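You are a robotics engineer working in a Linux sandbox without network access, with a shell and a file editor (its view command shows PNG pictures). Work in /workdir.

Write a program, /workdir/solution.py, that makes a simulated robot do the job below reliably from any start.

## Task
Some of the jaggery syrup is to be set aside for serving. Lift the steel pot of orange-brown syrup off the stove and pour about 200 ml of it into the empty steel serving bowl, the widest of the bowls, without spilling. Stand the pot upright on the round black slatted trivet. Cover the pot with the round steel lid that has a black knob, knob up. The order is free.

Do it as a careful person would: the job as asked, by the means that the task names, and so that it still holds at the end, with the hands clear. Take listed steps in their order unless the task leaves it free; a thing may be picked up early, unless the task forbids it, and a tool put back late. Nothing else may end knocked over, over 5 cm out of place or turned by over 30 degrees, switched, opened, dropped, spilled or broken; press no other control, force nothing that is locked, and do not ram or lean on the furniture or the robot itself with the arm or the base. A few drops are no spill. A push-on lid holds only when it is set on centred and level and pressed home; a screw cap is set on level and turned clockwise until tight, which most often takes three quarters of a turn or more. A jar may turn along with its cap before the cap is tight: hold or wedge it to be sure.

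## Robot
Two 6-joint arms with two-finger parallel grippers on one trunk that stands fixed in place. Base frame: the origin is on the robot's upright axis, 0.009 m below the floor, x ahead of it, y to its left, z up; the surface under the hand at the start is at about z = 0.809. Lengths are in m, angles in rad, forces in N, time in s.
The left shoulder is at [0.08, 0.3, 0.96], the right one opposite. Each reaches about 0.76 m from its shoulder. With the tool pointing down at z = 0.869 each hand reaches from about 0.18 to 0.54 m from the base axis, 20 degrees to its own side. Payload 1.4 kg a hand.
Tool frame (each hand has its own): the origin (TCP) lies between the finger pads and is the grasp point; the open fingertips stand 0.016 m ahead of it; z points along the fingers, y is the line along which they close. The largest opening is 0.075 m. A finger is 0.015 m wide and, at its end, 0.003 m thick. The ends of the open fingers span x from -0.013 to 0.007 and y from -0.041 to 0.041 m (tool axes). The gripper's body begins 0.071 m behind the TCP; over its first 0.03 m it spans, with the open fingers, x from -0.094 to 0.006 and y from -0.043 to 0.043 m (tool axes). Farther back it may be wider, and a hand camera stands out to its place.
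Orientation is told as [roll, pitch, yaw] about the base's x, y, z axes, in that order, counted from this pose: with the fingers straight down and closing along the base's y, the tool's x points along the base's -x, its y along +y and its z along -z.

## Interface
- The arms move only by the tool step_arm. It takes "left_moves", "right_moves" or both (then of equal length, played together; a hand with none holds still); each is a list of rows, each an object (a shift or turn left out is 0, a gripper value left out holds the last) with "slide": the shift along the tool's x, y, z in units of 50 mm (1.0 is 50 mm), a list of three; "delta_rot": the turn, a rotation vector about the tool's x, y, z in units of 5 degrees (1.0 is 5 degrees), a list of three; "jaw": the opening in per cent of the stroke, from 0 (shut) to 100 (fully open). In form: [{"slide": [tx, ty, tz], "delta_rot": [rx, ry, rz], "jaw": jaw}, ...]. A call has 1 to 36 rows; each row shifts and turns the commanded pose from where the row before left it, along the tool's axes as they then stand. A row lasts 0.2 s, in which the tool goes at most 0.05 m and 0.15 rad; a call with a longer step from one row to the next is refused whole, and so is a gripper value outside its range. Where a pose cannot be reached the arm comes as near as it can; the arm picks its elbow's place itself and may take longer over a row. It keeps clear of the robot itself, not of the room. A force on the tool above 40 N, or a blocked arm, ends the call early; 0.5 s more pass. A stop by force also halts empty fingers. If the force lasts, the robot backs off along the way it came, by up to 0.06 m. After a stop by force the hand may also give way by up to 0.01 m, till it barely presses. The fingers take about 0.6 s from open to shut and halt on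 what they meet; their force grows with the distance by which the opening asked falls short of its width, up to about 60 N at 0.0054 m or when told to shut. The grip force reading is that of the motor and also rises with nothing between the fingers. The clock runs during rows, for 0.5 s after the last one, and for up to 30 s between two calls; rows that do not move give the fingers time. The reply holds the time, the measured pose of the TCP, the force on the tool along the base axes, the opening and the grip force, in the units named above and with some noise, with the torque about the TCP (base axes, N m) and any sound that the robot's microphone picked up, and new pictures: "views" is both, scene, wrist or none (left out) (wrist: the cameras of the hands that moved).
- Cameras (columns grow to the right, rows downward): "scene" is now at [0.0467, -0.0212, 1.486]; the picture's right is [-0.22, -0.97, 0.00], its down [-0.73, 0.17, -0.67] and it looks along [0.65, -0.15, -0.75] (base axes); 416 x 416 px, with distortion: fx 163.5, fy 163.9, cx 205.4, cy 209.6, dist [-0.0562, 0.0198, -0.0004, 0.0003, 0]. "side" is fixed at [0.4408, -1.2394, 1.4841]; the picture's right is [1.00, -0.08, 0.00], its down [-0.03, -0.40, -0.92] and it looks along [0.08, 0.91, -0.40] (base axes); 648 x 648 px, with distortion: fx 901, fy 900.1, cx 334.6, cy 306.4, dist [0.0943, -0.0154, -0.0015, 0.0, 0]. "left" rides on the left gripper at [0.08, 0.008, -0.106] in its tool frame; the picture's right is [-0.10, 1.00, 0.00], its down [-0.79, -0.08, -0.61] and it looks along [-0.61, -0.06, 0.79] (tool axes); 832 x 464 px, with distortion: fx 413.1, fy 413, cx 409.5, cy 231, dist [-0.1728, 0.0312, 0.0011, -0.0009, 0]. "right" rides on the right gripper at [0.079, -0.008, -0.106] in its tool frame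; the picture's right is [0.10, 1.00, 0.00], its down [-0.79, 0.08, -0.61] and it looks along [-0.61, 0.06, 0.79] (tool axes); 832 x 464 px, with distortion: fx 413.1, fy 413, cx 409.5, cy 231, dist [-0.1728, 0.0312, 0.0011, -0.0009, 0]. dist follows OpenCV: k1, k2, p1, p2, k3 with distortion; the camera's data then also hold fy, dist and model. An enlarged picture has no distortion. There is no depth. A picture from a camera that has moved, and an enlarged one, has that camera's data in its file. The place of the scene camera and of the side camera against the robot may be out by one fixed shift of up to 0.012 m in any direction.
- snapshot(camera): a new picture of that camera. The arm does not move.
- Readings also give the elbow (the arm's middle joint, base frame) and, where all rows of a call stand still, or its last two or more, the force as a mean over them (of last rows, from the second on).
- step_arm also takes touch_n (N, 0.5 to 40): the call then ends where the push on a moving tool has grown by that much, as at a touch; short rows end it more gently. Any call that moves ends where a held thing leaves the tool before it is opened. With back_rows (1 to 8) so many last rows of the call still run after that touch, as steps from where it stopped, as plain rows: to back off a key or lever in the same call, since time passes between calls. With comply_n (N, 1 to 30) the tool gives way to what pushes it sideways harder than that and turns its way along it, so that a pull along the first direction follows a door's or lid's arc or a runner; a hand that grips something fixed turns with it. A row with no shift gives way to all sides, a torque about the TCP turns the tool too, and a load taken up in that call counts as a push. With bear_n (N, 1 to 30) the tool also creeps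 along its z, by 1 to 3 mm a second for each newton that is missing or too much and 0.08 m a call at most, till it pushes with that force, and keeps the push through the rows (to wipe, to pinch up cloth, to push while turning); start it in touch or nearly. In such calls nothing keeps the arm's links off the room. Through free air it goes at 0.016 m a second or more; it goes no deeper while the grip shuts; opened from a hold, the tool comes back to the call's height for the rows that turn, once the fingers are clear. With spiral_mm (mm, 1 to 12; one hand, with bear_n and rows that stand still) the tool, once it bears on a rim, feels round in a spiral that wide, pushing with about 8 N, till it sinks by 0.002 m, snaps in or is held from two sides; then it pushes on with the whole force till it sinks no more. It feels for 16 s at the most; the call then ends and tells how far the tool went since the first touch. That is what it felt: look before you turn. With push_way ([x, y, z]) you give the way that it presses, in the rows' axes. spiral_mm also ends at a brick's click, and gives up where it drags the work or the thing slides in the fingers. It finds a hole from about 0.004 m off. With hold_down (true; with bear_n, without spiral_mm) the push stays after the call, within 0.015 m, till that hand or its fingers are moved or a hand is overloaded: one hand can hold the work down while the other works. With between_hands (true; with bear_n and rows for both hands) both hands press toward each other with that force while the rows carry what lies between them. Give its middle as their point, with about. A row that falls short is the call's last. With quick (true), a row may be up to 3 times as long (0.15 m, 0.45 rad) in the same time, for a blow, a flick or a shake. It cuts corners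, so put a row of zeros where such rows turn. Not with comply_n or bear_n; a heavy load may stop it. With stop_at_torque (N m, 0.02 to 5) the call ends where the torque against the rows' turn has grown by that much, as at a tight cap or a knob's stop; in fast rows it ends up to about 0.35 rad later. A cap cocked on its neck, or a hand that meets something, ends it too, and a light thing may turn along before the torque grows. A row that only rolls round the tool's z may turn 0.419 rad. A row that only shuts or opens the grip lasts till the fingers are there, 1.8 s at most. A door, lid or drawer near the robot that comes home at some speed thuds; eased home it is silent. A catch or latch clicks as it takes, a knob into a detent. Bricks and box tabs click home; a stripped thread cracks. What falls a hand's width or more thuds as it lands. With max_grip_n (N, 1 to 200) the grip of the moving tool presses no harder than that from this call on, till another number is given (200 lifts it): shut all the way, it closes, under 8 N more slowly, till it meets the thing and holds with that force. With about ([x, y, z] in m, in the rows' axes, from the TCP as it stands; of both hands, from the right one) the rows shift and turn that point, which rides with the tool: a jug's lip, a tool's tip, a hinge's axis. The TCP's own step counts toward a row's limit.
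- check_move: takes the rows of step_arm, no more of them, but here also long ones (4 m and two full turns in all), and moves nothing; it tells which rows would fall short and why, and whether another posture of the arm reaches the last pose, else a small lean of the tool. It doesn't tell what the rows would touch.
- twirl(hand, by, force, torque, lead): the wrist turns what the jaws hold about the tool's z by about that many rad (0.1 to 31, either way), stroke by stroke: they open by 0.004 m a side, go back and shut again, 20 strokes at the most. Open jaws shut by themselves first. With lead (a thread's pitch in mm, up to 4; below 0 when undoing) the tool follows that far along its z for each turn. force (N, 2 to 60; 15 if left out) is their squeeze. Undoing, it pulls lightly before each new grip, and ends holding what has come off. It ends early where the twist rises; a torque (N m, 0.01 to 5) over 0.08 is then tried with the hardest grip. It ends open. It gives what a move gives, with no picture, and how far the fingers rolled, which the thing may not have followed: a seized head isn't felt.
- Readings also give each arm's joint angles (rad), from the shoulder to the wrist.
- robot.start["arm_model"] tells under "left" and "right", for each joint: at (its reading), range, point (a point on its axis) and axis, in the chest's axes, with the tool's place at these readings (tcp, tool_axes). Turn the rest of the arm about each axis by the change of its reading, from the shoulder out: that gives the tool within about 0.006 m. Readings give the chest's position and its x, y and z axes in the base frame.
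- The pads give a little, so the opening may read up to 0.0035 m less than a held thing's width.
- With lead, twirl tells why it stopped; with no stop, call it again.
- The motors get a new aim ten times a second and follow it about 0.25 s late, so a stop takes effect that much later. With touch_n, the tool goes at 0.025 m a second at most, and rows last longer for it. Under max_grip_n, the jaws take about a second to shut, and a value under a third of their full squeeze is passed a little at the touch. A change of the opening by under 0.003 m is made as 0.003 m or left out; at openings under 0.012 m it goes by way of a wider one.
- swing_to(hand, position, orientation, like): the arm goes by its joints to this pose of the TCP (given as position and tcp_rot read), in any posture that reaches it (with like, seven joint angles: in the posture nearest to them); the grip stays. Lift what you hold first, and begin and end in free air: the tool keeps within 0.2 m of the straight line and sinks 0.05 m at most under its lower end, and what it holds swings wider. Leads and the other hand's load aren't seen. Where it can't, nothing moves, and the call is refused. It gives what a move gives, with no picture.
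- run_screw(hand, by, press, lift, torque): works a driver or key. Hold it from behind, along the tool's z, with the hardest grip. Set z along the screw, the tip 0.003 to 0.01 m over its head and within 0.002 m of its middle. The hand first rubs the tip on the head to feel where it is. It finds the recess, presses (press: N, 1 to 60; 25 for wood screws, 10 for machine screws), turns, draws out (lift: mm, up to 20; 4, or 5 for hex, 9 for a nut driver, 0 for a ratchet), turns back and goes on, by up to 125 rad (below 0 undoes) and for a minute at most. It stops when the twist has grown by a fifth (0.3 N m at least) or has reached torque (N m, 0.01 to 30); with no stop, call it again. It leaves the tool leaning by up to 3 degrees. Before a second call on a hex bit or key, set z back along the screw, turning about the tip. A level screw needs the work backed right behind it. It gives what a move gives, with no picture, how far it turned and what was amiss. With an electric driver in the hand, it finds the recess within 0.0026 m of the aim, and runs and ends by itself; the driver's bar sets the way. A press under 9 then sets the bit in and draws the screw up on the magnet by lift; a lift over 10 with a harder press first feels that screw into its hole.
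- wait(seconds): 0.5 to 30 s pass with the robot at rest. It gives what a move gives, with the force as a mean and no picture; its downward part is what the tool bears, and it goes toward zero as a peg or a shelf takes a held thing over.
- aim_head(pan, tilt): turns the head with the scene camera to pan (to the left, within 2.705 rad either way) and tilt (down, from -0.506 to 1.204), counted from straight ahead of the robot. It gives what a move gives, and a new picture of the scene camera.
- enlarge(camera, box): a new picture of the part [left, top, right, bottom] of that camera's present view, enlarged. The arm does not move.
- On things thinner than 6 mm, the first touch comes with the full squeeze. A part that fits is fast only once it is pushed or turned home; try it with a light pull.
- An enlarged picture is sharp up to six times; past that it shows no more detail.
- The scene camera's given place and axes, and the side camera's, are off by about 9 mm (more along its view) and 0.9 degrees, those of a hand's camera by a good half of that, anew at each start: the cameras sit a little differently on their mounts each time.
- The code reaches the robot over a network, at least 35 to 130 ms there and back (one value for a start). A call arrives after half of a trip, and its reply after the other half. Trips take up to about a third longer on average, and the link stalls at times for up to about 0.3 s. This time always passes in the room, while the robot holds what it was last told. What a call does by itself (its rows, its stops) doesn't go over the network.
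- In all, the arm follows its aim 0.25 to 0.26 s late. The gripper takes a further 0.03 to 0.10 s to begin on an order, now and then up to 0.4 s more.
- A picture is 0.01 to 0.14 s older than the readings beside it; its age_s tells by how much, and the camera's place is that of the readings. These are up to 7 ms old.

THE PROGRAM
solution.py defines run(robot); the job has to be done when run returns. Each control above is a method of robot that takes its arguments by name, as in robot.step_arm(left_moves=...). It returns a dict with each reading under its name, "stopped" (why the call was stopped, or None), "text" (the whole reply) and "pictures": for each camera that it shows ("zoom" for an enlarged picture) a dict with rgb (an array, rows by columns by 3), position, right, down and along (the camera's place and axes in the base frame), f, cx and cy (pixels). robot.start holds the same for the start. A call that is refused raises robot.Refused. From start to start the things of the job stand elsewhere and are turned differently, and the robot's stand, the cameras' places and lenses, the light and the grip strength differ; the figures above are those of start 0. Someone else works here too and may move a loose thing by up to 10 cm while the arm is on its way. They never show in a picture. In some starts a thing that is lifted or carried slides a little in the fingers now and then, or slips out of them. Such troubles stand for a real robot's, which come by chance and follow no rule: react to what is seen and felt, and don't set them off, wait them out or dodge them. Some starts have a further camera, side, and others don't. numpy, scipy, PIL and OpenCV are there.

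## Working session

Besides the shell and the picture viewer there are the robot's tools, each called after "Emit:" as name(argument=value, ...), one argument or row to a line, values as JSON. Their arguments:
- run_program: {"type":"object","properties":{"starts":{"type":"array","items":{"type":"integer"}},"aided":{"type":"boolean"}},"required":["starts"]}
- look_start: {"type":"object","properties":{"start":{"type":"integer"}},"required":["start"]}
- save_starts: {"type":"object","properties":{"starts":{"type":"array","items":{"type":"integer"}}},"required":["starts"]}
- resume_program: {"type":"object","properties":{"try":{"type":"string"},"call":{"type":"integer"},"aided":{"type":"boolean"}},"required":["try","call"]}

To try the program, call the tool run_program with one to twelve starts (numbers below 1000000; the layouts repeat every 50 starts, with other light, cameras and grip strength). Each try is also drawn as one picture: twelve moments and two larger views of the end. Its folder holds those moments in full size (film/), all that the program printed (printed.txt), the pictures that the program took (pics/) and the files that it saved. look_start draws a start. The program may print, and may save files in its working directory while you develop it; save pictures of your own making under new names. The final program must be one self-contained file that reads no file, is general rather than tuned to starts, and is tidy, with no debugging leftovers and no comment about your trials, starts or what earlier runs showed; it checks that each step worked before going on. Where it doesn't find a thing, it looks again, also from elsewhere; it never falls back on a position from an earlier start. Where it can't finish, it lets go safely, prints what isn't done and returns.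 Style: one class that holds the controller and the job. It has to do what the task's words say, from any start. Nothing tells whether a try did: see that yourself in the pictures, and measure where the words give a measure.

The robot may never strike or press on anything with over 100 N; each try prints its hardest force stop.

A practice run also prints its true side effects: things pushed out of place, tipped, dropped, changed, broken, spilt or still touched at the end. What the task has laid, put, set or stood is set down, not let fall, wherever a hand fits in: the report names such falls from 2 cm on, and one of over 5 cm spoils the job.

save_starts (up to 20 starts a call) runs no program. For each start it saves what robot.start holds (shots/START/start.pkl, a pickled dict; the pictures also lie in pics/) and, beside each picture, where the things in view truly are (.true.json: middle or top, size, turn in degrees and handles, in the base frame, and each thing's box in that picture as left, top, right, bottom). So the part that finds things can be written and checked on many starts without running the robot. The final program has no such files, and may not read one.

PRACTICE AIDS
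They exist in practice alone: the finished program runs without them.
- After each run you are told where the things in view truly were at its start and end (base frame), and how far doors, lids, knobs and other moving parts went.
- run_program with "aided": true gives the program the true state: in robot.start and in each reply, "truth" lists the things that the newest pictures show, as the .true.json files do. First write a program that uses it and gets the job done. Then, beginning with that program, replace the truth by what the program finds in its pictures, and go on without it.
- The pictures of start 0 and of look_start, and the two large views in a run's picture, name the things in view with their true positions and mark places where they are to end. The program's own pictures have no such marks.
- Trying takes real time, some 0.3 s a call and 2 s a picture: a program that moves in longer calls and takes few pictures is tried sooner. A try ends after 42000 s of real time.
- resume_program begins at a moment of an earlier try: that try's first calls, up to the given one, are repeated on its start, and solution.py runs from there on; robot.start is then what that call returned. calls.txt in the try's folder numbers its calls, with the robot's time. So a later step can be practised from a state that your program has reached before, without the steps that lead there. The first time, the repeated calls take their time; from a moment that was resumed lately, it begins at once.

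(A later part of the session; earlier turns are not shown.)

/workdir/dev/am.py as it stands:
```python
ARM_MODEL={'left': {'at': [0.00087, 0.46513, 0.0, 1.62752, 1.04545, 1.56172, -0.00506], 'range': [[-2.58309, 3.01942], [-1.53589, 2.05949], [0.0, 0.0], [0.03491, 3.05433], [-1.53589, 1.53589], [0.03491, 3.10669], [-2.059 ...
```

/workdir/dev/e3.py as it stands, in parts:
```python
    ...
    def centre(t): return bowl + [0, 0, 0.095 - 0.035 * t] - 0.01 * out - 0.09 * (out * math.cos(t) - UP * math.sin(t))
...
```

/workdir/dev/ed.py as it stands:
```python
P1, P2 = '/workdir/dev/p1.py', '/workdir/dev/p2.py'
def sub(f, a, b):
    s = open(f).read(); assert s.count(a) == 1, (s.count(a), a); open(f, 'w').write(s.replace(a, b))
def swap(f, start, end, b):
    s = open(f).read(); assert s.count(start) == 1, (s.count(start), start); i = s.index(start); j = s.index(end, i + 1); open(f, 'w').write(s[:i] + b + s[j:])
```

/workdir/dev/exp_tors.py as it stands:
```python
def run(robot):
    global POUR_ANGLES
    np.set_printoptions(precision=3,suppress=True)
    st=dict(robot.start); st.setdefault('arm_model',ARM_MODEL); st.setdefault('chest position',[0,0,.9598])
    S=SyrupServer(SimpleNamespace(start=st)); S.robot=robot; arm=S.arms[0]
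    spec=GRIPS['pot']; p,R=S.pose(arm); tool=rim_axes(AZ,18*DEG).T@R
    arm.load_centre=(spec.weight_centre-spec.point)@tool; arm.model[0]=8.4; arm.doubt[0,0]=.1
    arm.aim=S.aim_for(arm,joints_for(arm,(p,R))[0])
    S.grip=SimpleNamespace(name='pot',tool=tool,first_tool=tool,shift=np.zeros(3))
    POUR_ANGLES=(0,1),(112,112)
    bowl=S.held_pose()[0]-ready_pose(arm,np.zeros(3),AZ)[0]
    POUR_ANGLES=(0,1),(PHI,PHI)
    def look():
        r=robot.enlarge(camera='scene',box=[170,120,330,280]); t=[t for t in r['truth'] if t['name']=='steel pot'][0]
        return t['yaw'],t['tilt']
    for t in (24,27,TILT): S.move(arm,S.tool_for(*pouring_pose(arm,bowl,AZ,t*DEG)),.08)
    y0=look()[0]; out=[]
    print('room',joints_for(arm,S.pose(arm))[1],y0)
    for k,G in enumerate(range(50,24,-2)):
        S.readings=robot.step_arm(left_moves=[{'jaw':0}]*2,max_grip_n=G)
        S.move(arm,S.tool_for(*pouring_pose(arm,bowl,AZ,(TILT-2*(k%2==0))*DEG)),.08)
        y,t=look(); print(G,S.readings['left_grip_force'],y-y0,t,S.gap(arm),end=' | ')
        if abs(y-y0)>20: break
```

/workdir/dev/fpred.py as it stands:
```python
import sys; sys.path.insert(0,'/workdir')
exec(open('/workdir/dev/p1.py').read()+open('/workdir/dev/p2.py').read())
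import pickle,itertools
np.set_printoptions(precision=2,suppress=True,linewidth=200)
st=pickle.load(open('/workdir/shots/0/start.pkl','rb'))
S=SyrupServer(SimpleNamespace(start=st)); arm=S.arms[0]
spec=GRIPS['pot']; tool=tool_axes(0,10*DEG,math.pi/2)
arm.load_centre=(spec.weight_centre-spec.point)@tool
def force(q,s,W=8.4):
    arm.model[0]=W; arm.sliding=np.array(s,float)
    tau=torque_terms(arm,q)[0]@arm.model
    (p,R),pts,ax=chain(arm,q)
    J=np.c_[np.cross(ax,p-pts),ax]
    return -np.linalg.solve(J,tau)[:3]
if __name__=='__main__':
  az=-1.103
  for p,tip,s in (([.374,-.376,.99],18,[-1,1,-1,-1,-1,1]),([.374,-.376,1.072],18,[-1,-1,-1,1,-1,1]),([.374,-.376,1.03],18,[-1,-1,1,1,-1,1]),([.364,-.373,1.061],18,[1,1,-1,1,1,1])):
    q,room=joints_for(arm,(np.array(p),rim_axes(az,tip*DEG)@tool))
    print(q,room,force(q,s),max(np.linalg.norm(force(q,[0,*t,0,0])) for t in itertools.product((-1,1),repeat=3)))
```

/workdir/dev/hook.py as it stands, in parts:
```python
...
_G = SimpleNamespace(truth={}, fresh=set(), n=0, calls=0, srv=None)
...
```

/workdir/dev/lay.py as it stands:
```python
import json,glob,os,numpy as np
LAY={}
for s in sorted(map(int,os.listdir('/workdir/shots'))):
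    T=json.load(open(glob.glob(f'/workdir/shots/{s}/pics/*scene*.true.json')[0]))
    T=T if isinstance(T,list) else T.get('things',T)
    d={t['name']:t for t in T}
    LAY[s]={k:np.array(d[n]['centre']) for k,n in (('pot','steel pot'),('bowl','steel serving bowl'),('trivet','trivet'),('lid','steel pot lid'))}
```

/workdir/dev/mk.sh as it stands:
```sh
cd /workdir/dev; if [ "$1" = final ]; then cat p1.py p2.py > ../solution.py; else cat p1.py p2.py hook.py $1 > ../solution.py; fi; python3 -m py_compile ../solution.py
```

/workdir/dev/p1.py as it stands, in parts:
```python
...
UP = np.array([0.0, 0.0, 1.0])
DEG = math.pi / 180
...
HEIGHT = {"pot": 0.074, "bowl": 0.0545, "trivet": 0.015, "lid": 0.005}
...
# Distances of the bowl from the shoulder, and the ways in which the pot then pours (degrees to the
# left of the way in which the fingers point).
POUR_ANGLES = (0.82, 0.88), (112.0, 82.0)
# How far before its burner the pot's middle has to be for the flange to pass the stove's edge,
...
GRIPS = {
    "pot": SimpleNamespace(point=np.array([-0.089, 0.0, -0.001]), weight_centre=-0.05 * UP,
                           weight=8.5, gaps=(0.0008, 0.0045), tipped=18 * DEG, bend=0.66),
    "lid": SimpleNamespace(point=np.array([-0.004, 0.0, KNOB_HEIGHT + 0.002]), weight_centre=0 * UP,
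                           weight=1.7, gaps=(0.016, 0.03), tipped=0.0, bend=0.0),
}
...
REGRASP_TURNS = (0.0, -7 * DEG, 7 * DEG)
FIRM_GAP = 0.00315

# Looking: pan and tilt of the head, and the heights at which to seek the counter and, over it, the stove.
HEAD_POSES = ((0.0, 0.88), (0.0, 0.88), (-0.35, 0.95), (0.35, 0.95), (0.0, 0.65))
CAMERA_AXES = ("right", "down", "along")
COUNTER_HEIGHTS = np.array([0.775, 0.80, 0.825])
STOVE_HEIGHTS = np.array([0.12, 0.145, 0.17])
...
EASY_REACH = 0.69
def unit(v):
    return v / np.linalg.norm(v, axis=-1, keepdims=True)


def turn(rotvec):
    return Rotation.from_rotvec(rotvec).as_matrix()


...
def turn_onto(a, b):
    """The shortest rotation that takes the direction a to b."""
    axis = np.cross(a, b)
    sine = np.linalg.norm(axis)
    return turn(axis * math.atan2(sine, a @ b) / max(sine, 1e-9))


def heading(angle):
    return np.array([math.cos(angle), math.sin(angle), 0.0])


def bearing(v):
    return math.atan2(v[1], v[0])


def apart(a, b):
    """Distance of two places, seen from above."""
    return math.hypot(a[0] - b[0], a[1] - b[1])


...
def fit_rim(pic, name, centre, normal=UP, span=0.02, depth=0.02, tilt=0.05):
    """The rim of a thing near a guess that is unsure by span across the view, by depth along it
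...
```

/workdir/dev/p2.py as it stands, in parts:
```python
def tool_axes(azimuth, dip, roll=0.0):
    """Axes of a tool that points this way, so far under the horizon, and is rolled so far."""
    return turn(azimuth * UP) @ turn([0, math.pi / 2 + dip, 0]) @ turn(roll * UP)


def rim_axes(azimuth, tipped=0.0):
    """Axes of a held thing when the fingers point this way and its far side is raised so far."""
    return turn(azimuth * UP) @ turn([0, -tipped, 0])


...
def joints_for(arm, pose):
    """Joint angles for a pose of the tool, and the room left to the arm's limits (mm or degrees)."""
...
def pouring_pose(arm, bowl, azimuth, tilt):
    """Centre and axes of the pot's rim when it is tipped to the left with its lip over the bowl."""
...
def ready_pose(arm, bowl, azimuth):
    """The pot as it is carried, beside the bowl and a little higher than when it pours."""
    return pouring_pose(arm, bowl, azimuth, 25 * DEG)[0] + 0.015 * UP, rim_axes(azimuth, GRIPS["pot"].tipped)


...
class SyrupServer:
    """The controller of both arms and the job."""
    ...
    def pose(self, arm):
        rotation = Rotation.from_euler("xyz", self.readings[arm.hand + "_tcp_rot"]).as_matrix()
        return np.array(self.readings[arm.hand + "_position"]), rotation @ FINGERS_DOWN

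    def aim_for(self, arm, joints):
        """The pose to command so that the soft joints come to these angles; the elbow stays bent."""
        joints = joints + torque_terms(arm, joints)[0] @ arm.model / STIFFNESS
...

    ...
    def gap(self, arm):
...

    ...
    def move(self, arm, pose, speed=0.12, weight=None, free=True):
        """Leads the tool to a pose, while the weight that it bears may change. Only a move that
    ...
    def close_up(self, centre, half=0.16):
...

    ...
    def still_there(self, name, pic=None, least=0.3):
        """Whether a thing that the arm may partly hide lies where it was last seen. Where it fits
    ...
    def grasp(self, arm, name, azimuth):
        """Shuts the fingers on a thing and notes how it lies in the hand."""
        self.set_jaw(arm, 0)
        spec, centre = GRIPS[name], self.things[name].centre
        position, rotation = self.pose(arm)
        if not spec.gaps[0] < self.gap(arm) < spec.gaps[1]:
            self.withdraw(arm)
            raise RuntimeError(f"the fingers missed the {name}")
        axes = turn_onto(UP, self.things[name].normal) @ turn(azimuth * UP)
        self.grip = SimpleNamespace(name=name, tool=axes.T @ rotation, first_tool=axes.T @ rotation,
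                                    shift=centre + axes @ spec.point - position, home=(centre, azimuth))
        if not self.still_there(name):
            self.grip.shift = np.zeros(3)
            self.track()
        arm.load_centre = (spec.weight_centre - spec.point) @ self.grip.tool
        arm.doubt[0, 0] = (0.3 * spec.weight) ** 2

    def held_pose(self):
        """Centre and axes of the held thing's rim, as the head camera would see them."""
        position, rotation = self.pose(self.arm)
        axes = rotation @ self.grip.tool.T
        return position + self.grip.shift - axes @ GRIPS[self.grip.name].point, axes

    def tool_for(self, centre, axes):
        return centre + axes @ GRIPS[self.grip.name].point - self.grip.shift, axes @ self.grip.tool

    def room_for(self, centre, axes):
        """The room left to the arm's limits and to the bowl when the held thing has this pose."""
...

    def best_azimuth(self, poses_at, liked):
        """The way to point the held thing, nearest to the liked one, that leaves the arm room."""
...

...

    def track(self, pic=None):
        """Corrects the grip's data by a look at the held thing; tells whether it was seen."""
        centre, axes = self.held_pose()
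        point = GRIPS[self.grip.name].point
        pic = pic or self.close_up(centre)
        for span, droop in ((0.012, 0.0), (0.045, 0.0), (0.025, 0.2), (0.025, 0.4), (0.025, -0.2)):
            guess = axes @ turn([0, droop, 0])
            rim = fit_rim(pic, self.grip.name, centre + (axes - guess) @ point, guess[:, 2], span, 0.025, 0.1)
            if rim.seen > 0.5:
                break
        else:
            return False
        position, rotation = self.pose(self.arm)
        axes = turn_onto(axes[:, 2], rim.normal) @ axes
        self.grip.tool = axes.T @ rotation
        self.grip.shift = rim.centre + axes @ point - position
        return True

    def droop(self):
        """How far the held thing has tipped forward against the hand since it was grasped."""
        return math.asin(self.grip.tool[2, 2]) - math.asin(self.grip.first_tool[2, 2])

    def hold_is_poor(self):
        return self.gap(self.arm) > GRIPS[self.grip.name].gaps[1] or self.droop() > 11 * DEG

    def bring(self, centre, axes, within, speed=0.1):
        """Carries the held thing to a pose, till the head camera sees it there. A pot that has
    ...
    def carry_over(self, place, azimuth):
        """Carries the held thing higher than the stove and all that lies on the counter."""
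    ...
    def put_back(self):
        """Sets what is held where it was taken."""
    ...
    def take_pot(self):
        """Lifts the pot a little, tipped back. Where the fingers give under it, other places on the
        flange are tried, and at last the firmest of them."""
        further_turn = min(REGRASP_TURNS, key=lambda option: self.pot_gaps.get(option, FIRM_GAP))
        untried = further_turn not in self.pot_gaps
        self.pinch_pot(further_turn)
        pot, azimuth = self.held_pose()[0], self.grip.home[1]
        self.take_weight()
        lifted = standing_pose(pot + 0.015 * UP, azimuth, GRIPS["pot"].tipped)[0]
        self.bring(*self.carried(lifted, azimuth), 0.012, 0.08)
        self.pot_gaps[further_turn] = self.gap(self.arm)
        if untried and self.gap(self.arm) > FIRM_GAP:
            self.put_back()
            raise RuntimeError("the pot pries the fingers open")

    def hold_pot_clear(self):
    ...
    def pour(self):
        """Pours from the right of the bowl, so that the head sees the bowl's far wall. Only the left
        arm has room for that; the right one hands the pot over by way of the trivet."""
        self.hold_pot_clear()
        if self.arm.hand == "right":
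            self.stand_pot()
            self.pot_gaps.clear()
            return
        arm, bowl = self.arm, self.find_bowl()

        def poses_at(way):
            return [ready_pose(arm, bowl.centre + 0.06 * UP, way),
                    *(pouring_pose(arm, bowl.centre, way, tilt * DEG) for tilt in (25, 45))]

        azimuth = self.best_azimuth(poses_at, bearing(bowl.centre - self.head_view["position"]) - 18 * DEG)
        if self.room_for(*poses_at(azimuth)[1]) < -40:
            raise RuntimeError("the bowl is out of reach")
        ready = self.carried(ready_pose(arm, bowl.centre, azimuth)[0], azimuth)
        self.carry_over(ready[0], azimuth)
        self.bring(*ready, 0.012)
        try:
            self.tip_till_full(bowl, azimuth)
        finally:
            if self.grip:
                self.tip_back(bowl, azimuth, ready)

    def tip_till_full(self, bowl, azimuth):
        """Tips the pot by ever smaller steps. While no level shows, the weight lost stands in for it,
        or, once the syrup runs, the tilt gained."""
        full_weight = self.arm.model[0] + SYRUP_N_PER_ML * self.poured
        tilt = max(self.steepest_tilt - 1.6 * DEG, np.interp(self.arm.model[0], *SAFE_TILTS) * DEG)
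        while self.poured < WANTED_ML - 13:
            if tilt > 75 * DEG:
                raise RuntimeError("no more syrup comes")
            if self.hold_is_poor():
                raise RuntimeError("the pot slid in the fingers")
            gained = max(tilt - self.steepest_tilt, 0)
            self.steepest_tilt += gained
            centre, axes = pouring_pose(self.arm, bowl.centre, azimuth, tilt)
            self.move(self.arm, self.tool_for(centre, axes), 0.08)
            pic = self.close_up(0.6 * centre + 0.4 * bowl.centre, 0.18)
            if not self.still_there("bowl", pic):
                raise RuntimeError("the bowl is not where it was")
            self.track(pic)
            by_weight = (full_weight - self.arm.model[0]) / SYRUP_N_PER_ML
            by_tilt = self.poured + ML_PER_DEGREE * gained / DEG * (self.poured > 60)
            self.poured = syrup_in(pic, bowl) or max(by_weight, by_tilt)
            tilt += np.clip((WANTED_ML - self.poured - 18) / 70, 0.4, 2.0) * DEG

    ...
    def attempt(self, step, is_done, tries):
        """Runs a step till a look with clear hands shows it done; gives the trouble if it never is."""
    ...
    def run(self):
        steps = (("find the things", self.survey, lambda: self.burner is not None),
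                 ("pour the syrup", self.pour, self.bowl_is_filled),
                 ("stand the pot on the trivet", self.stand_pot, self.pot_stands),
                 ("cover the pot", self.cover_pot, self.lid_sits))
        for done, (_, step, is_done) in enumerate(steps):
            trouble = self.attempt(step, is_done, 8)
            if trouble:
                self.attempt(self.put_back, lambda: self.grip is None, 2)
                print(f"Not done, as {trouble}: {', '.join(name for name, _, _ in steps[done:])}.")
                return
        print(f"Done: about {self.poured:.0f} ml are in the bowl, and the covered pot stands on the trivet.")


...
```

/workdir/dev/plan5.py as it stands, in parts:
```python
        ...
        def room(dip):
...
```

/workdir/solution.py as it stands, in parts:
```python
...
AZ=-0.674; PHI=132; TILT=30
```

Emit:
resume_program(
  try="042_start65",
  call=79,
  aided=true,
)

```text
start 65: the program crashed; ended at 158 s after 27 calls; force stops 0; side effects: syrup pot tipped; spilled 317 ml or g; something was spilt; picture: runs/043_start65/film.png
truly, at the start (base frame, m): steel pot middle [0.713, 0.003, 0.98], turned -86.0 degrees; steel serving bowl middle [0.494, -0.211, 0.825], turned -60.0 degrees; trivet middle [0.364, -0.016, 0.805], turned 68.0 degrees; steel pot lid middle [0.317, 0.223, 0.811], turned -149.0 degrees; wire strainer middle [0.53, 0.352, 0.822], turned -83.0 degrees; rear burner knob middle [0.581, -0.233, 0.853], turned to 0.0 degrees (shut 0.0, open 170.0); right burner knob middle [0.593, -0.397, 0.853], turned to 0.0 degrees (shut 0.0, open 170.0); pot tongs middle [0.638, 0.264, 0.803], turned -78.0 degrees; tongs arm middle [0.658, 0.254, 0.805], turned to 9.0 degrees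 (shut 0.0, open 32.0); left burner knob middle [0.569, -0.068, 0.853], turned to 0.0 degrees (shut 0.0, open 170.0); small steel bowl middle [0.73, 0.39, 0.817], turned -86.0 degrees; pan support middle [0.747, -0.446, 0.922], turned -86.0 degrees; pressure cooker middle [0.727, -0.507, 1.001], turned -108.0 degrees; burner head middle [0.713, 0.003, 0.915], turned -86.0 degrees; pan support middle [0.715, 0.0, 0.922], turned -86.0 degrees; pan support middle [0.835, -0.215, 0.922], turned -86.0 degrees
truly, at the end (base frame, m): steel pot middle [0.488, -0.216, 0.901], turned -7.0 degrees; steel serving bowl middle [0.489, -0.211, 0.825], turned -59.0 degrees; trivet middle [0.364, -0.016, 0.805], turned 68.0 degrees; steel pot lid middle [0.317, 0.223, 0.811], turned -149.0 degrees; rear burner knob middle [0.581, -0.233, 0.853], turned to -0.0 degrees (shut 0.0, open 170.0); left burner knob middle [0.569, -0.068, 0.853], turned to 0.0 degrees (shut 0.0, open 170.0); right burner knob middle [0.593, -0.397, 0.853], turned to 0.0 degrees (shut 0.0, open 170.0); pressure cooker middle [0.727, -0.507, 1.001], turned -108.0 degrees; burner head middle [0.713, 0.003, 0.915], turned -86.0 degrees; pan support middle [0.716, 0.0, 0.922], turned -86.0 degrees; pan support middle [0.747, -0.446, 0.922], turned -86.0 degrees; burner head middle [0.835, -0.214, 0.915], turned -86.0 degrees; pan support middle [0.835, -0.215, 0.922], turned -86.0 degrees
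truly, parts that move: rear burner knob turns from 0 (shut) to 170 (open) degrees: 0 at the start, 0 to 0 on the way, -0 at the end; right burner knob turns from 0 (shut) to 170 (open) degrees: 0 at the start, 0 to 0 on the way, 0 at the end; tongs arm turns from 0 (shut) to 32 (open) degrees: 9 at the start, 9 to 9 on the way, 9 at the end; left burner knob turns from 0 (shut) to 170 (open) degrees: 0 at the start, 0 to 0 on the way, 0 at the end
room 6.238356131049059 -103.0
50 50.0 0.0 29 0.003 | 48 49.8 0.0 30 0.0028 | 46 49.6 1.0 28 0.0028 | 44 49.7 0.0 30 0.0028 | 42 50.3 1.0 27 0.0028 | 40 49.9 0.0 30 0.0028 | 38 50.2 1.0 28 0.0028 | Traceback (most recent call last):
  File "<frozen runpy>", line 203, in _run_module_as_main
  File "<frozen runpy>", line 88, in _run_code
  File "solution.py", line 1060, in run
    S.move(arm,S.tool_for(*pouring_pose(arm,bowl,AZ,(TILT-2*(k%2==0))*DEG)),.08)
    ~~~~~~^^^^^^^^^^^^^^^^^^^^^^^^^^^^^^^^^^^^^^^^^^^^^^^^^^^^^^^^^^^^^^^^^^^^^^
  File "solution.py", line 532, in move
    self.play(arm, rows)
    ~~~~~~~~~^^^^^^^^^^^
  File "solution.py", line 510, in play
    raise RuntimeError("the load left the fingers" if lost else self.readings["stopped"])
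RuntimeError: the load left the fingers
```

```bash
cd /workdir && python3 - <<'E'
s=open('dev/exp_tors.py').read()
s=s[:s.index("    for t in (24,27,TILT)")]+'''    y0=None
    for phi,tilt in STEPS:
        POUR_ANGLES=(0,1),(phi,phi)
        S.move(arm,S.tool_for(*pouring_pose(arm,bowl,AZ,tilt*DEG)),.08)
        y,t=look(); y0=y if y0 is None else y0
        print(phi,tilt,'->',int(y-y0),t,S.gap(arm),'W%.1f'%arm.model[0],end=' | ')
        if abs(y-y0)>25: break
'''
open('dev/exp_tors.py','w').write(s)
E
cat > dev/mkx.sh <<'E'
cd /workdir; cat dev/p1.py dev/p2.py dev/am.py dev/exp_tors.py > solution.py; echo "$1" >> solution.py
E
sh dev/mkx.sh "AZ=-0.674; PHI=132; STEPS=[(132,24),(132,27),(132,29)]+[(p,29) for p in range(126,88,-4)]+[(90,t) for t in (31,33,35,37)]"
```

```text
(no output)
```

Emit:
resume_program(
  try="042_start65",
  call=79,
  aided=true,
)

```text
start 65: the program ran to its end; ended at 142 s after 10 calls; force stops 0; side effects: syrup pot is still touched; picture: runs/044_start65/film.png
truly, at the start (base frame, m): steel pot middle [0.713, 0.003, 0.98], turned -86.0 degrees; steel serving bowl middle [0.494, -0.211, 0.825], turned -60.0 degrees; trivet middle [0.364, -0.016, 0.805], turned 68.0 degrees; steel pot lid middle [0.317, 0.223, 0.811], turned -149.0 degrees; wire strainer middle [0.53, 0.352, 0.822], turned -83.0 degrees; rear burner knob middle [0.581, -0.233, 0.853], turned to 0.0 degrees (shut 0.0, open 170.0); right burner knob middle [0.593, -0.397, 0.853], turned to 0.0 degrees (shut 0.0, open 170.0); pot tongs middle [0.638, 0.264, 0.803], turned -78.0 degrees; tongs arm middle [0.658, 0.254, 0.805], turned to 9.0 degrees (shut 0.0, open 32.0); left burner knob middle [0.569, -0.068, 0.853], turned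 to 0.0 degrees (shut 0.0, open 170.0); small steel bowl middle [0.73, 0.39, 0.817], turned -86.0 degrees; pan support middle [0.747, -0.446, 0.922], turned -86.0 degrees; pressure cooker middle [0.727, -0.507, 1.001], turned -108.0 degrees; burner head middle [0.713, 0.003, 0.915], turned -86.0 degrees; pan support middle [0.715, 0.0, 0.922], turned -86.0 degrees; pan support middle [0.835, -0.215, 0.922], turned -86.0 degrees
truly, at the end (base frame, m): steel pot middle [0.5, -0.275, 0.921], turned -58.0 degrees; steel serving bowl middle [0.494, -0.211, 0.825], turned -60.0 degrees; trivet middle [0.364, -0.016, 0.805], turned 68.0 degrees; steel pot lid middle [0.317, 0.223, 0.811], turned -149.0 degrees; rear burner knob middle [0.581, -0.233, 0.853], turned to 0.0 degrees (shut 0.0, open 170.0); left burner knob middle [0.569, -0.068, 0.853], turned to 0.0 degrees (shut 0.0, open 170.0); right burner knob middle [0.593, -0.397, 0.853], turned to 0.0 degrees (shut 0.0, open 170.0); burner head middle [0.713, 0.003, 0.915], turned -86.0 degrees; burner head middle [0.747, -0.446, 0.915], turned -86.0 degrees; pan support middle [0.747, -0.446, 0.922], turned -86.0 degrees; pan support middle [0.716, 0.0, 0.922], turned -86.0 degrees; pressure cooker middle [0.727, -0.507, 1.001], turned -108.0 degrees; burner head middle [0.835, -0.214, 0.915], turned -86.0 degrees; pan support middle [0.835, -0.215, 0.922], turned -86.0 degrees
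truly, parts that move: rear burner knob turns from 0 (shut) to 170 (open) degrees: 0 at the start, 0 to 0 on the way, 0 at the end; right burner knob turns from 0 (shut) to 170 (open) degrees: 0 at the start, 0 to 0 on the way, 0 at the end; tongs arm turns from 0 (shut) to 32 (open) degrees: 9 at the start, 9 to 9 on the way, 9 at the end; left burner knob turns from 0 (shut) to 170 (open) degrees: 0 at the start, 0 to 0 on the way, 0 at the end
132 24 -> 0 25 0.0032 W8.1 | 132 27 -> -1 27 0.0032 W7.9 | 132 29 -> -1 28 0.003 W7.7 | 126 29 -> 1 27 0.003 W7.9 | 122 29 -> 44 29 0.0037 W7.7 |
```

```bash
cd /workdir && ls runs/043_start65/pics | head -4; cat > dev/phiroom.py <<'E'
exec(open('/workdir/dev/fpred.py').read().split("if __name__")[0]); exec(open('/workdir/dev/lay.py').read())
tool=tool_axes(0,6*DEG,math.pi/2)
S.grip=SimpleNamespace(name='pot',tool=tool,first_tool=tool,shift=np.zeros(3))
seen=set()
for s in sorted(LAY,key=lambda s:apart(LAY[s]['bowl'],arm.shoulder)):
    b=LAY[s]['bowl']+.027*UP; d=apart(b,arm.shoulder)
    if round(d/.012) in seen: continue
    seen.add(round(d/.012)); S.things['bowl']=SimpleNamespace(centre=b); o=''
    liked=bearing(b-[.047,0,0])-18*DEG
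    for phi in (112,120,126,132,138):
        POUR_ANGLES=(0,1),(phi,phi)
        f=lambda a:[ready_pose(arm,b+.06*UP,a)]+[pouring_pose(arm,b,a,t*DEG) for t in (25,40)]
        a=S.best_azimuth(f,liked)
        o+=' | %3.0f %3.0f %3.0f %3.0f'%((a-liked)/DEG,*[S.room_for(*pouring_pose(arm,b,a,t*DEG)) for t in (25,33,40)])
    print('%3d %.3f'%(s,d),o)
E
python3 dev/phiroom.py; python3 - <<'E'
import glob,re,numpy as np
from PIL import Image
f=sorted(glob.glob('/workdir/runs/043_start65/pics/*.png')); print(len(f))
if f: Image.open(f[-2]).resize((600,600)).save('/tmp/m.png')
D=[]
for d in glob.glob('/workdir/runs/0[34]*_*/log.txt'):
    L=open(d).read().split('\n')
    for a,b in zip(L,L[1:]):
        m=re.search(r'(#\d+) fit (\w+) .* d \[(.*?)\].*seen (\S+)',a)
        if m and 'DROOP' in b and float(m[4])>.5: D.append((round(float(np.linalg.norm(np.array(m[3].split(),float)[:2]))),d[14:-8],m[1],m[2],m[3]))
print(len(D),sorted(D)[::-1][:12])
E
```

```text
099_zoom.json
099_zoom.png
103_zoom.json
103_zoom.png
 12 0.585  |  18  18  13   7 |  26  11  10   1 |  28  10   5  -4 |  26  10  -2  -8 |  26   5  -4 -11
 13 0.599  |  16   5   7   6 |  20   1   2  -0 |  26  -2  -2  -3 |  18   6  -3 -11 |  12  -1 -10 -17
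  9 0.615  |  16  21  15   9 |  24  16  13   6 |  20  15   6  -2 |  24  10  -3  -6 |  22   4  -3  -6
  3 0.625  |  16   9  11   8 |  22   6   7   5 |  16  12   3  -4 |   8   3  -5 -12 |  20   1 -13 -14
 18 0.633  |  16  23  16  11 |  20  21  13   6 |  14  12   4  -3 |  20   8  -2  -1 |  18   2   1  -4
 23 0.646  |  16  24  18  12 |  16  19  12   6 |  20  13   3  -2 |  18   7   2   1 |  16   5   3  -3
  4 0.656  |  12  10  12   9 |  16   7   8   6 |   8  10   2  -4 |   0   2  -6 -12 |   2   1 -10 -12
 26 0.670  |  10  25  19  14 |  16  27  19  13 |  16  23  14  10 |  12  17   9   3 |  10  13   5  -0
 27 0.679  |  10  13  15  13 |  14  11  12  11 |  12  17  12   5 |   4  10   3  -4 |   2   7  -1  -7
 29 0.696  |   6  13  15  12 |   8  11  12   8 |   6  16   9   3 |  -2   8   1  -6 |  -4   6  -4  -8
 50 0.713  |   6  25  20  15 |   4  20  14   9 |   8  14  13  10 |   4  17  10   5 |   0  13   6   1
 71 0.716  |   2  25  20  15 |   6  25  19  14 |   6  23  17  12 |   2  18  11   6 |  -2  14   7   2
108 0.730  |   2  18  18  14 |   4  17  16  11 |   0  17   9   1 | -10  10   1  -2 |  -6   6   0  -0
115 0.740  |   0  27  22  18 |   2  26  20  15 |   0  23  17  12 |  -4  19  12   7 | -10  14   8   3
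 15 0.754  |   0  27  23  19 |   0  23  16  15 |  -2  19  17  12 |  -8  18  11   7 | -14  14   8   3
 22 0.763  |   0  30  25  21 |  -4  25  19  14 |  -6  22  16  12 | -12  18  12   7 | -20  14   8   3
  5 0.778  |  -4  30  25  21 |  -8  25  20  15 | -10  23  17  13 | -18  19  13   8 | -32  16   9  -9
  0 0.791  |  -8  31  27  23 | -14  26  21  16 | -18  24  18  13 | -30  21  14   3 | -30  -5 -21 -42
168 0.806  | -14  30  26  23 | -24  26  21  16 | -30  15   9   1 | -30 -14 -26 -42 |   0 -132 -132 -132
 21 0.815  | -20  30  26  22 | -30  20  16  11 | -30  -6 -14 -24 | -30 -42 -59 -87 |   0 -132 -132 -132
150 0.861  |   0 -132 -132 -132 |   0 -132 -132 -132 |   0 -132 -132 -132 |   0 -132 -132 -132 |   0 -132 -132 -132
9
667 [(67, '042_start65', '#282', 'pot', '48 -47 -12'), (66, '042_start65', '#238', 'pot', '-63 18 -13'), (64, '042_start65', '#273', 'pot', '-48 42 9'), (58, '042_start65', '#257', 'pot', '45 -37 -12'), (51, '042_start65', '#234', 'pot', '37 -35 -12'), (47, '042_start65', '#87', 'pot', '21 42 -35'), (42, '042_start65', '#227', 'pot', '5 42 38'), (32, '042_start65', '#250', 'pot', '27 17 18'), (26, '031_start53', '#235', 'pot', '-21 -16 3'), (20, '042_start65', '#189', 'pot', '15 13 -21'), (20, '033_start68', '#65', 'pot', '19 5 -22'), (19, '032_start58', '#72', 'pot', '-7 18 11')]
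```

View /tmp/m.png

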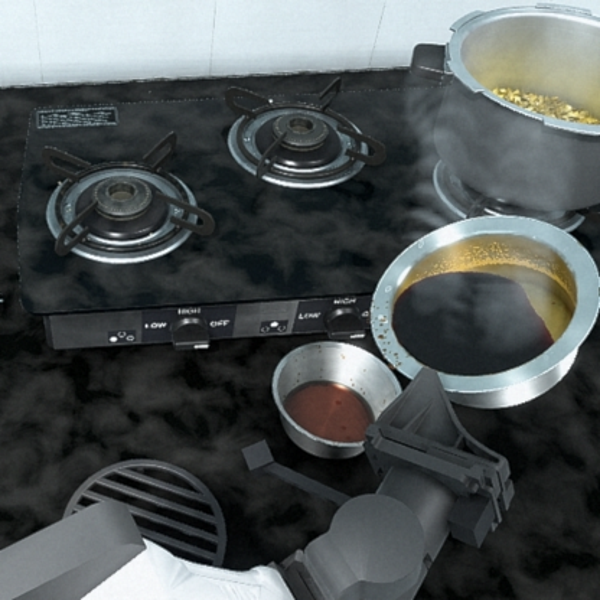

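```bash
cd /workdir/dev && python3 - <<'E'
from ed import *
sub(P1,'''# left of the way in which the fingers point).
POUR_ANGLES = (0.82, 0.88), (112.0, 82.0)''','''# left of the way in which the fingers point). A wide angle twists the pinch less but needs more room.
POUR_ANGLES = (0.62, 0.70, 0.75, 0.80, 0.82, 0.88), (112, 126, 126, 112, 112, 82)''')
sub(P2,'''first_tool=axes.T @ rotation,
''','''first_tool=axes.T @ rotation, point=spec.point,
''')
sub(P2,'- axes @ GRIPS[self.grip.name].point, axes','- axes @ self.grip.point, axes')
sub(P2,'centre + axes @ GRIPS[self.grip.name].point -','centre + axes @ self.grip.point -')
swap(P2,'    def track(self','    def droop(self)','''    def track(self, pic=None):
        """Corrects the grip's data by a look at the held thing, which may have drooped or swivelled
        in the fingers; tells whether it was seen."""
        grip, (centre, axes) = self.grip, self.held_pose()
        pic = pic or self.close_up(centre)
        for span, droop, swivel in SLIDES:
            guess = axes @ turn([0, droop, swivel])
            rim = fit_rim(pic, grip.name, centre + (axes - guess) @ grip.point, guess[:, 2], span, 0.025, 0.1)
            if rim.seen > 0.45:
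                break
        else:
            return False
        position, rotation = self.pose(self.arm)
        axes = turn_onto(axes[:, 2], rim.normal) @ axes
        point = (position + grip.shift - rim.centre) @ axes
        grip.tool = axes.T @ rotation
        if abs(point[1] - grip.point[1]) > SWIVEL_SHIFT:
            grip.point = point
            self.arm.load_centre = (GRIPS[grip.name].weight_centre - point) @ grip.tool
        grip.shift = rim.centre + axes @ grip.point - position
        return True

''')
sub(P2,'''        return self.gap(self.arm) > GRIPS[self.grip.name].gaps[1] or self.droop() > 11 * DEG''','''        return (self.gap(self.arm) > GRIPS[self.grip.name].gaps[1] or self.droop() > 11 * DEG
                or abs(self.grip.point[1]) > SWIVEL_SHIFT)''')
sub(P1,'''FIRM_GAP = 0.00315
''','''FIRM_GAP = 0.00315
# Where to seek a held thing (span, droop, swivel), and the shift to the side that tells of a swivel.
SLIDES = ((0.012, 0, 0), (0.045, 0, 0), (0.025, 0.1, 0.8), (0.025, 0.2, 0), (0.025, 0.4, 0), (0.025, -0.2, 0),
          (0.03, 0.1, 1.6))
SWIVEL_SHIFT = 0.025
''')
sub(P2,'''            if self.hold_is_poor():
                raise RuntimeError("the pot slid in the fingers")
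            gained''','''            gained''')
sub(P2,'''            if not self.still_there("bowl", pic):
                raise RuntimeError("the bowl is not where it was")
            self.track(pic)
''','''            if not self.track(pic) or self.hold_is_poor():
                raise RuntimeError("the pot slid in the fingers")
            if not self.still_there("bowl", pic):
                raise RuntimeError("the bowl is not where it was")
''')
sub(P2,'''        self.bring(*ready, 0.012)
''','''        self.bring(*ready, 0.012)
        if self.hold_is_poor():
            raise RuntimeError("the pot slid in the fingers")
''')
sub(P2,'''            self.put_back()
            raise RuntimeError("the pot slid''','''            self.put_back()
            self.pot_gaps.clear()
            raise RuntimeError("the pot slid''')
sub(P2,'for tilt in (25, 45))]','for tilt in (25, 41))]')
sub(P2,'self.attempt(step, is_done, 8)','self.attempt(step, is_done, 10)')
E
grep "fit" ../runs/042_start65/log.txt | head -6 | cut -c1-120;  grep "#68 \|#6[4-7] " ../runs/042_start65/log.txt | cut -c1-150
```

```text
  #6 fit bowl [0.4804 -0.2032 0.8725] d [4 -3 -7] n [0.3 0.3] lean 0.4 seen 0.99 TRUE [0.494, -0.211, 0.825] tilt 0 yaw 
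  #8 fit lid [0.3027 0.2277 0.8238] d [1 2 -6] n [0.3 0.2] lean 0.3 seen 1.00 TRUE [0.317, 0.223, 0.811] tilt 0 yaw -149
  #10 fit trivet [0.3515 -0.0105 0.8323] d [1 -3 -8] n [0.9 0.2] lean 0.9 seen 0.95 TRUE [0.364, -0.016, 0.805] tilt 0 y
  #12 fit pot [0.6991 0.0114 1.0347] d [1 1 -2] n [0.3 0.3] lean 0.5 seen 0.88 TRUE [0.713, 0.003, 0.98] tilt 0 yaw -86.
  #16 fit pot [0.7019 0.0134 1.0383] d [-2 -3 -0] n [-0 0] lean 0.0 seen 0.88 TRUE [0.713, 0.003, 0.98] tilt 0 yaw -86.0
  #21 fit pot [0.7164 0.0067 1.0216] d [14 -7 -17] n [-3.1 -6.9] lean 7.5 seen 0.69 TRUE [0.713, 0.003, 0.98] tilt 0 yaw
    #64 mv l t110.3 to [0.639 0.038 1.023] room 15 bend 1.43 err [-1 2 1] dq [-0.1 -0.4 0.3 0.1 -0 -0.2] s [-1 1 -1 1 0 -1] W 0.0 F [-4.2, 2.3, 0.8] g
    #66 mv l t113.7 to [0.645 0.035 1.023] room 15 bend 1.39 err [-2 2 1] dq [0 -0.6 0.4 0.4 0.4 -0.2] s [0 1 -1 1 0 1] W 0.0 F [-6.8, 4.9, 0.5] gap 0
  #68 fit pot [0.711 0.0089 1.0385] d [6 -3 0] n [-0 0.1] lean 0.1 seen 0.55 TRUE [0.722, -0.002, 0.981] tilt 1 yaw -86.0 [0.942, 1.019]
```

```bash
cd /workdir/dev && grep -c SWIVEL_SHIFT p2.py && cat am.py > exp_swivel.py && cat >> exp_swivel.py <<'E'
_init = SyrupServer.__init__
_ANG = POUR_ANGLES
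POUR_ANGLES = (0, 1), (104, 104)
def _i2(self, robot):
    robot.start = dict(robot.start); robot.start.setdefault('arm_model', ARM_MODEL); robot.start.setdefault('chest position', [0, 0, .9598])
    _init(self, robot)
    self.readings = robot.aim_head(pan=0.0, tilt=0.88); self.head_view = self.readings['pictures']['scene']
    level = turn_onto(unit(np.array([.3 * DEG, .27 * DEG, 1])), UP); eye = self.head_view['position']
    axes = np.column_stack([self.head_view[key] for key in CAMERA_AXES]); self.head_tilt_error = axes.T @ level @ axes
    for n, c in dict(bowl=[.4804, -.2032, .8725], lid=[.3027, .2277, .8238], trivet=[.3515, -.0105, .8323], pot=[.6991, .0114, 1.0347]).items():
        self.things[n] = SimpleNamespace(centre=eye + level @ (np.array(c) - eye), normal=UP)
    self.counter_height = np.mean([self.things[name].centre[2] - HEIGHT[name] for name in ("bowl", "lid")])
    self.burner = self.things["pot"].centre - HEIGHT["pot"] * UP; self.lid_place = self.things["lid"].centre
    arm = self.arm; spec = GRIPS['pot']; p, R = self.pose(arm); tool = rim_axes(-.674, 18 * DEG).T @ R
    arm.load_centre = (spec.weight_centre - spec.point) @ tool; arm.model[0] = 8.4; arm.doubt[0, 0] = .1
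    arm.aim = self.aim_for(arm, joints_for(arm, (p, R))[0])
    self.grip = SimpleNamespace(name='pot', tool=tool, first_tool=rim_axes(-.674, 22 * DEG).T @ R, point=spec.point, shift=np.array([-.013, .005, .006]), home=(self.things['pot'].centre, -.48))
    self.track()
SyrupServer.__init__ = _i2
_pb = SyrupServer.put_back
def _pb2(self):
    global POUR_ANGLES
    POUR_ANGLES = _ANG; _pb(self)
SyrupServer.put_back = _pb2
E
sh mk.sh exp_swivel.py
```

```text
2
```

Emit:
resume_program(
  try="042_start65",
  call=79,
  aided=true,
)

```text
start 65: the program ran to its end; ended at 281 s after 195 calls; force stops 0; side effects: pan support left was pushed out of place; syrup pot was dropped, not set down; something was spilt; picture: runs/045_start65/film.png
truly, at the start (base frame, m): steel pot middle [0.713, 0.003, 0.98], turned -86.0 degrees; steel serving bowl middle [0.494, -0.211, 0.825], turned -60.0 degrees; trivet middle [0.364, -0.016, 0.805], turned 68.0 degrees; steel pot lid middle [0.317, 0.223, 0.811], turned -149.0 degrees; wire strainer middle [0.53, 0.352, 0.822], turned -83.0 degrees; rear burner knob middle [0.581, -0.233, 0.853], turned to 0.0 degrees (shut 0.0, open 170.0); right burner knob middle [0.593, -0.397, 0.853], turned to 0.0 degrees (shut 0.0, open 170.0); pot tongs middle [0.638, 0.264, 0.803], turned -78.0 degrees; tongs arm middle [0.658, 0.254, 0.805], turned to 9.0 degrees (shut 0.0, open 32.0); left burner knob middle [0.569, -0.068, 0.853], turned to 0.0 degrees (shut 0.0, open 170.0); small steel bowl middle [0.73, 0.39, 0.817], turned -86.0 degrees; pan support middle [0.747, -0.446, 0.922], turned -86.0 degrees; pressure cooker middle [0.727, -0.507, 1.001], turned -108.0 degrees; burner head middle [0.713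, 0.003, 0.915], turned -86.0 degrees; pan support middle [0.715, 0.0, 0.922], turned -86.0 degrees; pan support middle [0.835, -0.215, 0.922], turned -86.0 degrees
truly, at the end (base frame, m): steel pot middle [0.649, -0.117, 0.937], turned -102.0 degrees; steel serving bowl middle [0.494, -0.211, 0.825], turned -60.0 degrees; trivet middle [0.364, -0.016, 0.805], turned 68.0 degrees; steel pot lid middle [0.317, 0.223, 0.811], turned -149.0 degrees
truly, parts that move: rear burner knob turns from 0 (shut) to 170 (open) degrees: 0 at the start, 0 to 0 on the way, 0 at the end; right burner knob turns from 0 (shut) to 170 (open) degrees: 0 at the start, 0 to 0 on the way, 0 at the end; tongs arm turns from 0 (shut) to 32 (open) degrees: 9 at the start, 9 to 9 on the way, 9 at the end; left burner knob turns from 0 (shut) to 170 (open) degrees: 0 at the start, 0 to 0 on the way, 0 at the end
XX pour RuntimeError('the pot is not to be seen')
XX take_pot RuntimeError('the pot is not to be seen')
XX pour RuntimeError('the pot is not to be seen')
XX take_pot RuntimeError('the pot is not to be seen')
XX pour RuntimeError('the pot is not to be seen')
XX take_pot RuntimeError('the pot is not to be seen')
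XX pour RuntimeError('the pot is not to be seen')
Not done, as the pot is not to be seen: pour the syrup, stand the pot on the trivet, cover the pot.
```

```bash
cd /workdir; awk '/>> take_pot/{exit} {print}' runs/045_start65/log.txt | sed -E 's/ dq \[[^]]*\] s \[[^]]*\]//' | cut -c1-160 | tail -52
```

```text
  #2 fit pot [0.4543 -0.2927 1.0129] d [2 1 -4] n [-13.5 10.2] lean 17.0 seen 0.91 TRUE [0.471, -0.31, 0.956] tilt 17 yaw -103.0 [0.885, 1.026]
  DROOP pot 5 gap 0.0032 force 50.4
>> pour # 2 []
>> carry_over # 2 [-0.4195596934325774]
    #3 mv l t135.5 to [0.399 -0.246 1.066] room 9 bend 1.18 err [1 2 -5] W 7.8 F [-0.3, -1.0, -11.4] gap 0.0032
   !! 4 step_arm stopped in row 15 (left hand): the held thing left the tool; the commanded pose is now the measured one []
    #4 mv l t139.4 to [0.624 0.047 1.066] room 6 bend 1.53 err [-53 -10 120] W 0.0 F [-0.1, -1.0, 1.1] gap 0.0
XX carry_over RuntimeError('the load left the fingers')
XX pour RuntimeError('the load left the fingers')
>> park # 4 []
>> pour # 5 []
```

```bash
cd /workdir && cat dev/exp_az.py | head -50; for d in runs/029* runs/030* runs/031*; do echo == $d; cut -c1-230 $d/printed.txt | head -14; done
```

```text
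def _run(self):
    self.park(self.arm); self.survey()
    arm = self.arm; out = []
    pot = self.find("pot", self.burner[2]).centre.copy()
    fa = bearing(pot - arm.shoulder)
    self.raise_hand(arm, fa)
    for az in fa + np.arange(-18, 19, 3) * DEG:
        position, rotation = pot_grasp(pot, az)
        self.move(arm, (position + rotation @ [0.04, 0, -0.08] + 0.05 * UP, rotation), 0.2)
        centre, skew = self.sight(arm, "pot", pot)
        position, rotation = pot_grasp(centre, az)
        self.settle(arm, (position - 0.035 * rotation[:, 2], skew @ rotation))
        self.move(arm, (position, skew @ rotation), 0.06, free=False)
        self.set_jaw(arm, 16)
        self.move(arm, (position + 0.007 * heading(az), skew @ rotation), 0.04, free=False)
        self.things["pot"].centre = pot + 0.004 * heading(az)
        self.grasp(arm, "pot", az)
        g0 = self.gap(arm); t = _G.truth['steel pot']; yaw = t['yaw']; c0 = np.array(t['centre'])
        self.take_weight()
        self.move(arm, self.tool_for(standing_pose(pot + 0.012 * UP, az, 14 * DEG)[0], rim_axes(az, 18 * DEG)), 0.08)
        self.track()
        row = f"{az / DEG - yaw - 90:.0f}:{g0 * 1e4:.0f}>{self.gap(arm) * 1e4:.0f}d{self.droop() / DEG:.1f}"
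        print(row); out.append(row)
        self.move(arm, self.tool_for(pot + 0.008 * UP, rim_axes(az)), 0.08)
        self.set_down(pot, rim_axes(az))
    print("Do", " ".join(out))
SyrupServer.run = _run
== runs/029_start53
00 [([0.763, 0.018, 0.989], 0, [0.951, 1.026])]
92 0.069 0.1 [0.7159, 0.0462, 0.977] [-5.3, 2.2, -0.2] 01 [([0.763, 0.018, 0.989], 0, [0.951, 1.026])]
87 0.0663 13.8 [0.716, 0.0461, 0.9777] [-3.6, 1.2, 0.8] 02 [([0.763, 0.018, 0.989], 0, [0.951, 1.026])]
82 0.0628 15.0 [0.7157, 0.0466, 0.9755] [-3.8, 2.3, -0.5] 03 [([0.759, 0.017, 0.992], 5, [0.946, 1.038])]
76 0.0582 6.5 [0.714, 0.0456, 0.9725] [-7.7, 2.7, 4.7] 04 [([0.754, 0.014, 0.996], 11, [0.94, 1.052])]
66 0.0505 6.9 [0.7131, 0.0461, 0.9689] [-3.4, 0.3, 0.9] 05 [([0.746, 0.011, 1.004], 21, [0.935, 1.073])]
50 0.0359 4.7 [0.7045, 0.0465, 0.9416] [-2.5, 0.7, -0.5] 06 [([0.696, -0.017, 0.984], 42, [0.879, 1.09])]
== runs/030_start2
Do PSI 0 pushed 0 g0 0.0026 f0 51.9 droop 4.6 g 0.0026: 51/26 52/26 52/26 52/26 52/26 52/26 52/26 53/26 52/26 34/43
Do PSI -30 pushed -0 g0 0.0026 f0 52.0 droop 4.9 g 0.003: 52/30 52/30 52/30 52/30 52/30 52/30 52/30 53/30 52/30 33/59
Do PSI 30 pushed 0 g0 0.003 f0 51.6 droop 5.4 g 0.003: 52/30 52/30 52/30 52/30 52/30 52/30 52/30 52/30 52/30 33/53
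Do PSI -65 pushed -0 g0 0.0026 f0 51.8 droop 3.8 g 0.003: 52/30 52/30 52/30 52/30 53/30 52/30 52/30 52/30 52/30 34/50
Do PSI 65 pushed 0 g0 0.003 f0 52.1 droop 5.2 g 0.0033: 52/33 51/33 52/33 52/33 52/33 52/33 52/33 52/33 52/33 34/50
Do PSI 0 pushed 9 g0 0.0026 f0 51.8 droop 4.3 g 0.0026: 52/26 52/26 52/26 52/26 52/26 52/26 52/26 52/26 51/26 32/40
== runs/030_start53
Do PSI 0 pushed -0 g0 0.0028 f0 49.9 droop 6.0 g 0.0033: 51/33 50/33 50/33 50/33 50/33 50/33 50/33 51/33 50/34 50/33 33/58
Do PSI -30 pushed 0 g0 0.0027 f0 50.1 droop 5.0 g 0.0028: 50/29 50/29 50/29 50/29 50/29 50/29 50/29 50/29 50/29 50/29 34/59
Do PSI 30 pushed -0 g0 0.003 f0 50.1 droop 6.1 g 0.0032: 50/32 50/32 50/32 50/32 50/32 50/32 50/32 50/32 50/32 50/32 33/50
Do PSI -65 pushed 0 g0 0.0027 f0 50.4 droop 2.9 g 0.0032: 50/32 50/32 50/32 50/32 50/33 49/33 50/33 50/33 50/33 50/33 30/54
Do PSI 65 pushed -0 g0 0.0029 f0 49.7 droop 7.5 g 0.0048: 50/48
Do PSI 0 pushed 0 g0 0.0028 f0 49.9 droop 6.1 g 0.0033: 50/33 50/33 50/33 50/33 50/33 50/33 50/33 50/33 50/33 50/33 32/69
== runs/031_start53
Do -42:27>29d4.1 -39:28>31d3.9 -38:28>30d3.7 -35:29>30d3.9 -30:26>32d6.0 -25:27>30d5.1 -21:28>30d3.6 -18:27>29d3.6 -16:27>28d3.2 -13:26>32d5.7 -10:27>33d6.4 -7:28>34d5.4 0:27>29d3.7
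== runs/031_start8
   !! 198 step_arm stopped in row 11 (left hand): the held thing left the tool; the commanded pose is now the measured one []
Traceback (most recent call last):
RuntimeError: the load left the fingers
```

```bash
cd /workdir/dev && cp exp_swivel.py exp_hold.py && cat >> exp_hold.py <<'E'
def _run(self):
    arm = self.arm
    def look(tag):
        self.close_up(self.held_pose()[0]); t = _G.truth['steel pot']; p, R = self.pose(arm)
        print('Do', tag, self.readings['time_s'], np.round((np.array(t['centre']) - p) @ R * 1000), t['tilt'], t['yaw'], self.gap(arm), end=' | ')
    look('start')
    for k in range(5):
        self.readings = self.robot.wait(seconds=6); look('w')
    centre = self.held_pose()[0]
    for k in range(3):
        self.carry_over(arm.shoulder + EASY_REACH * heading(-.42), -.42); look('stove')
        self.carry_over(centre, -.674); look('bowl')
    print()
SyrupServer.run = _run
E
sh mk.sh exp_hold.py
```

```text
(no output)
```

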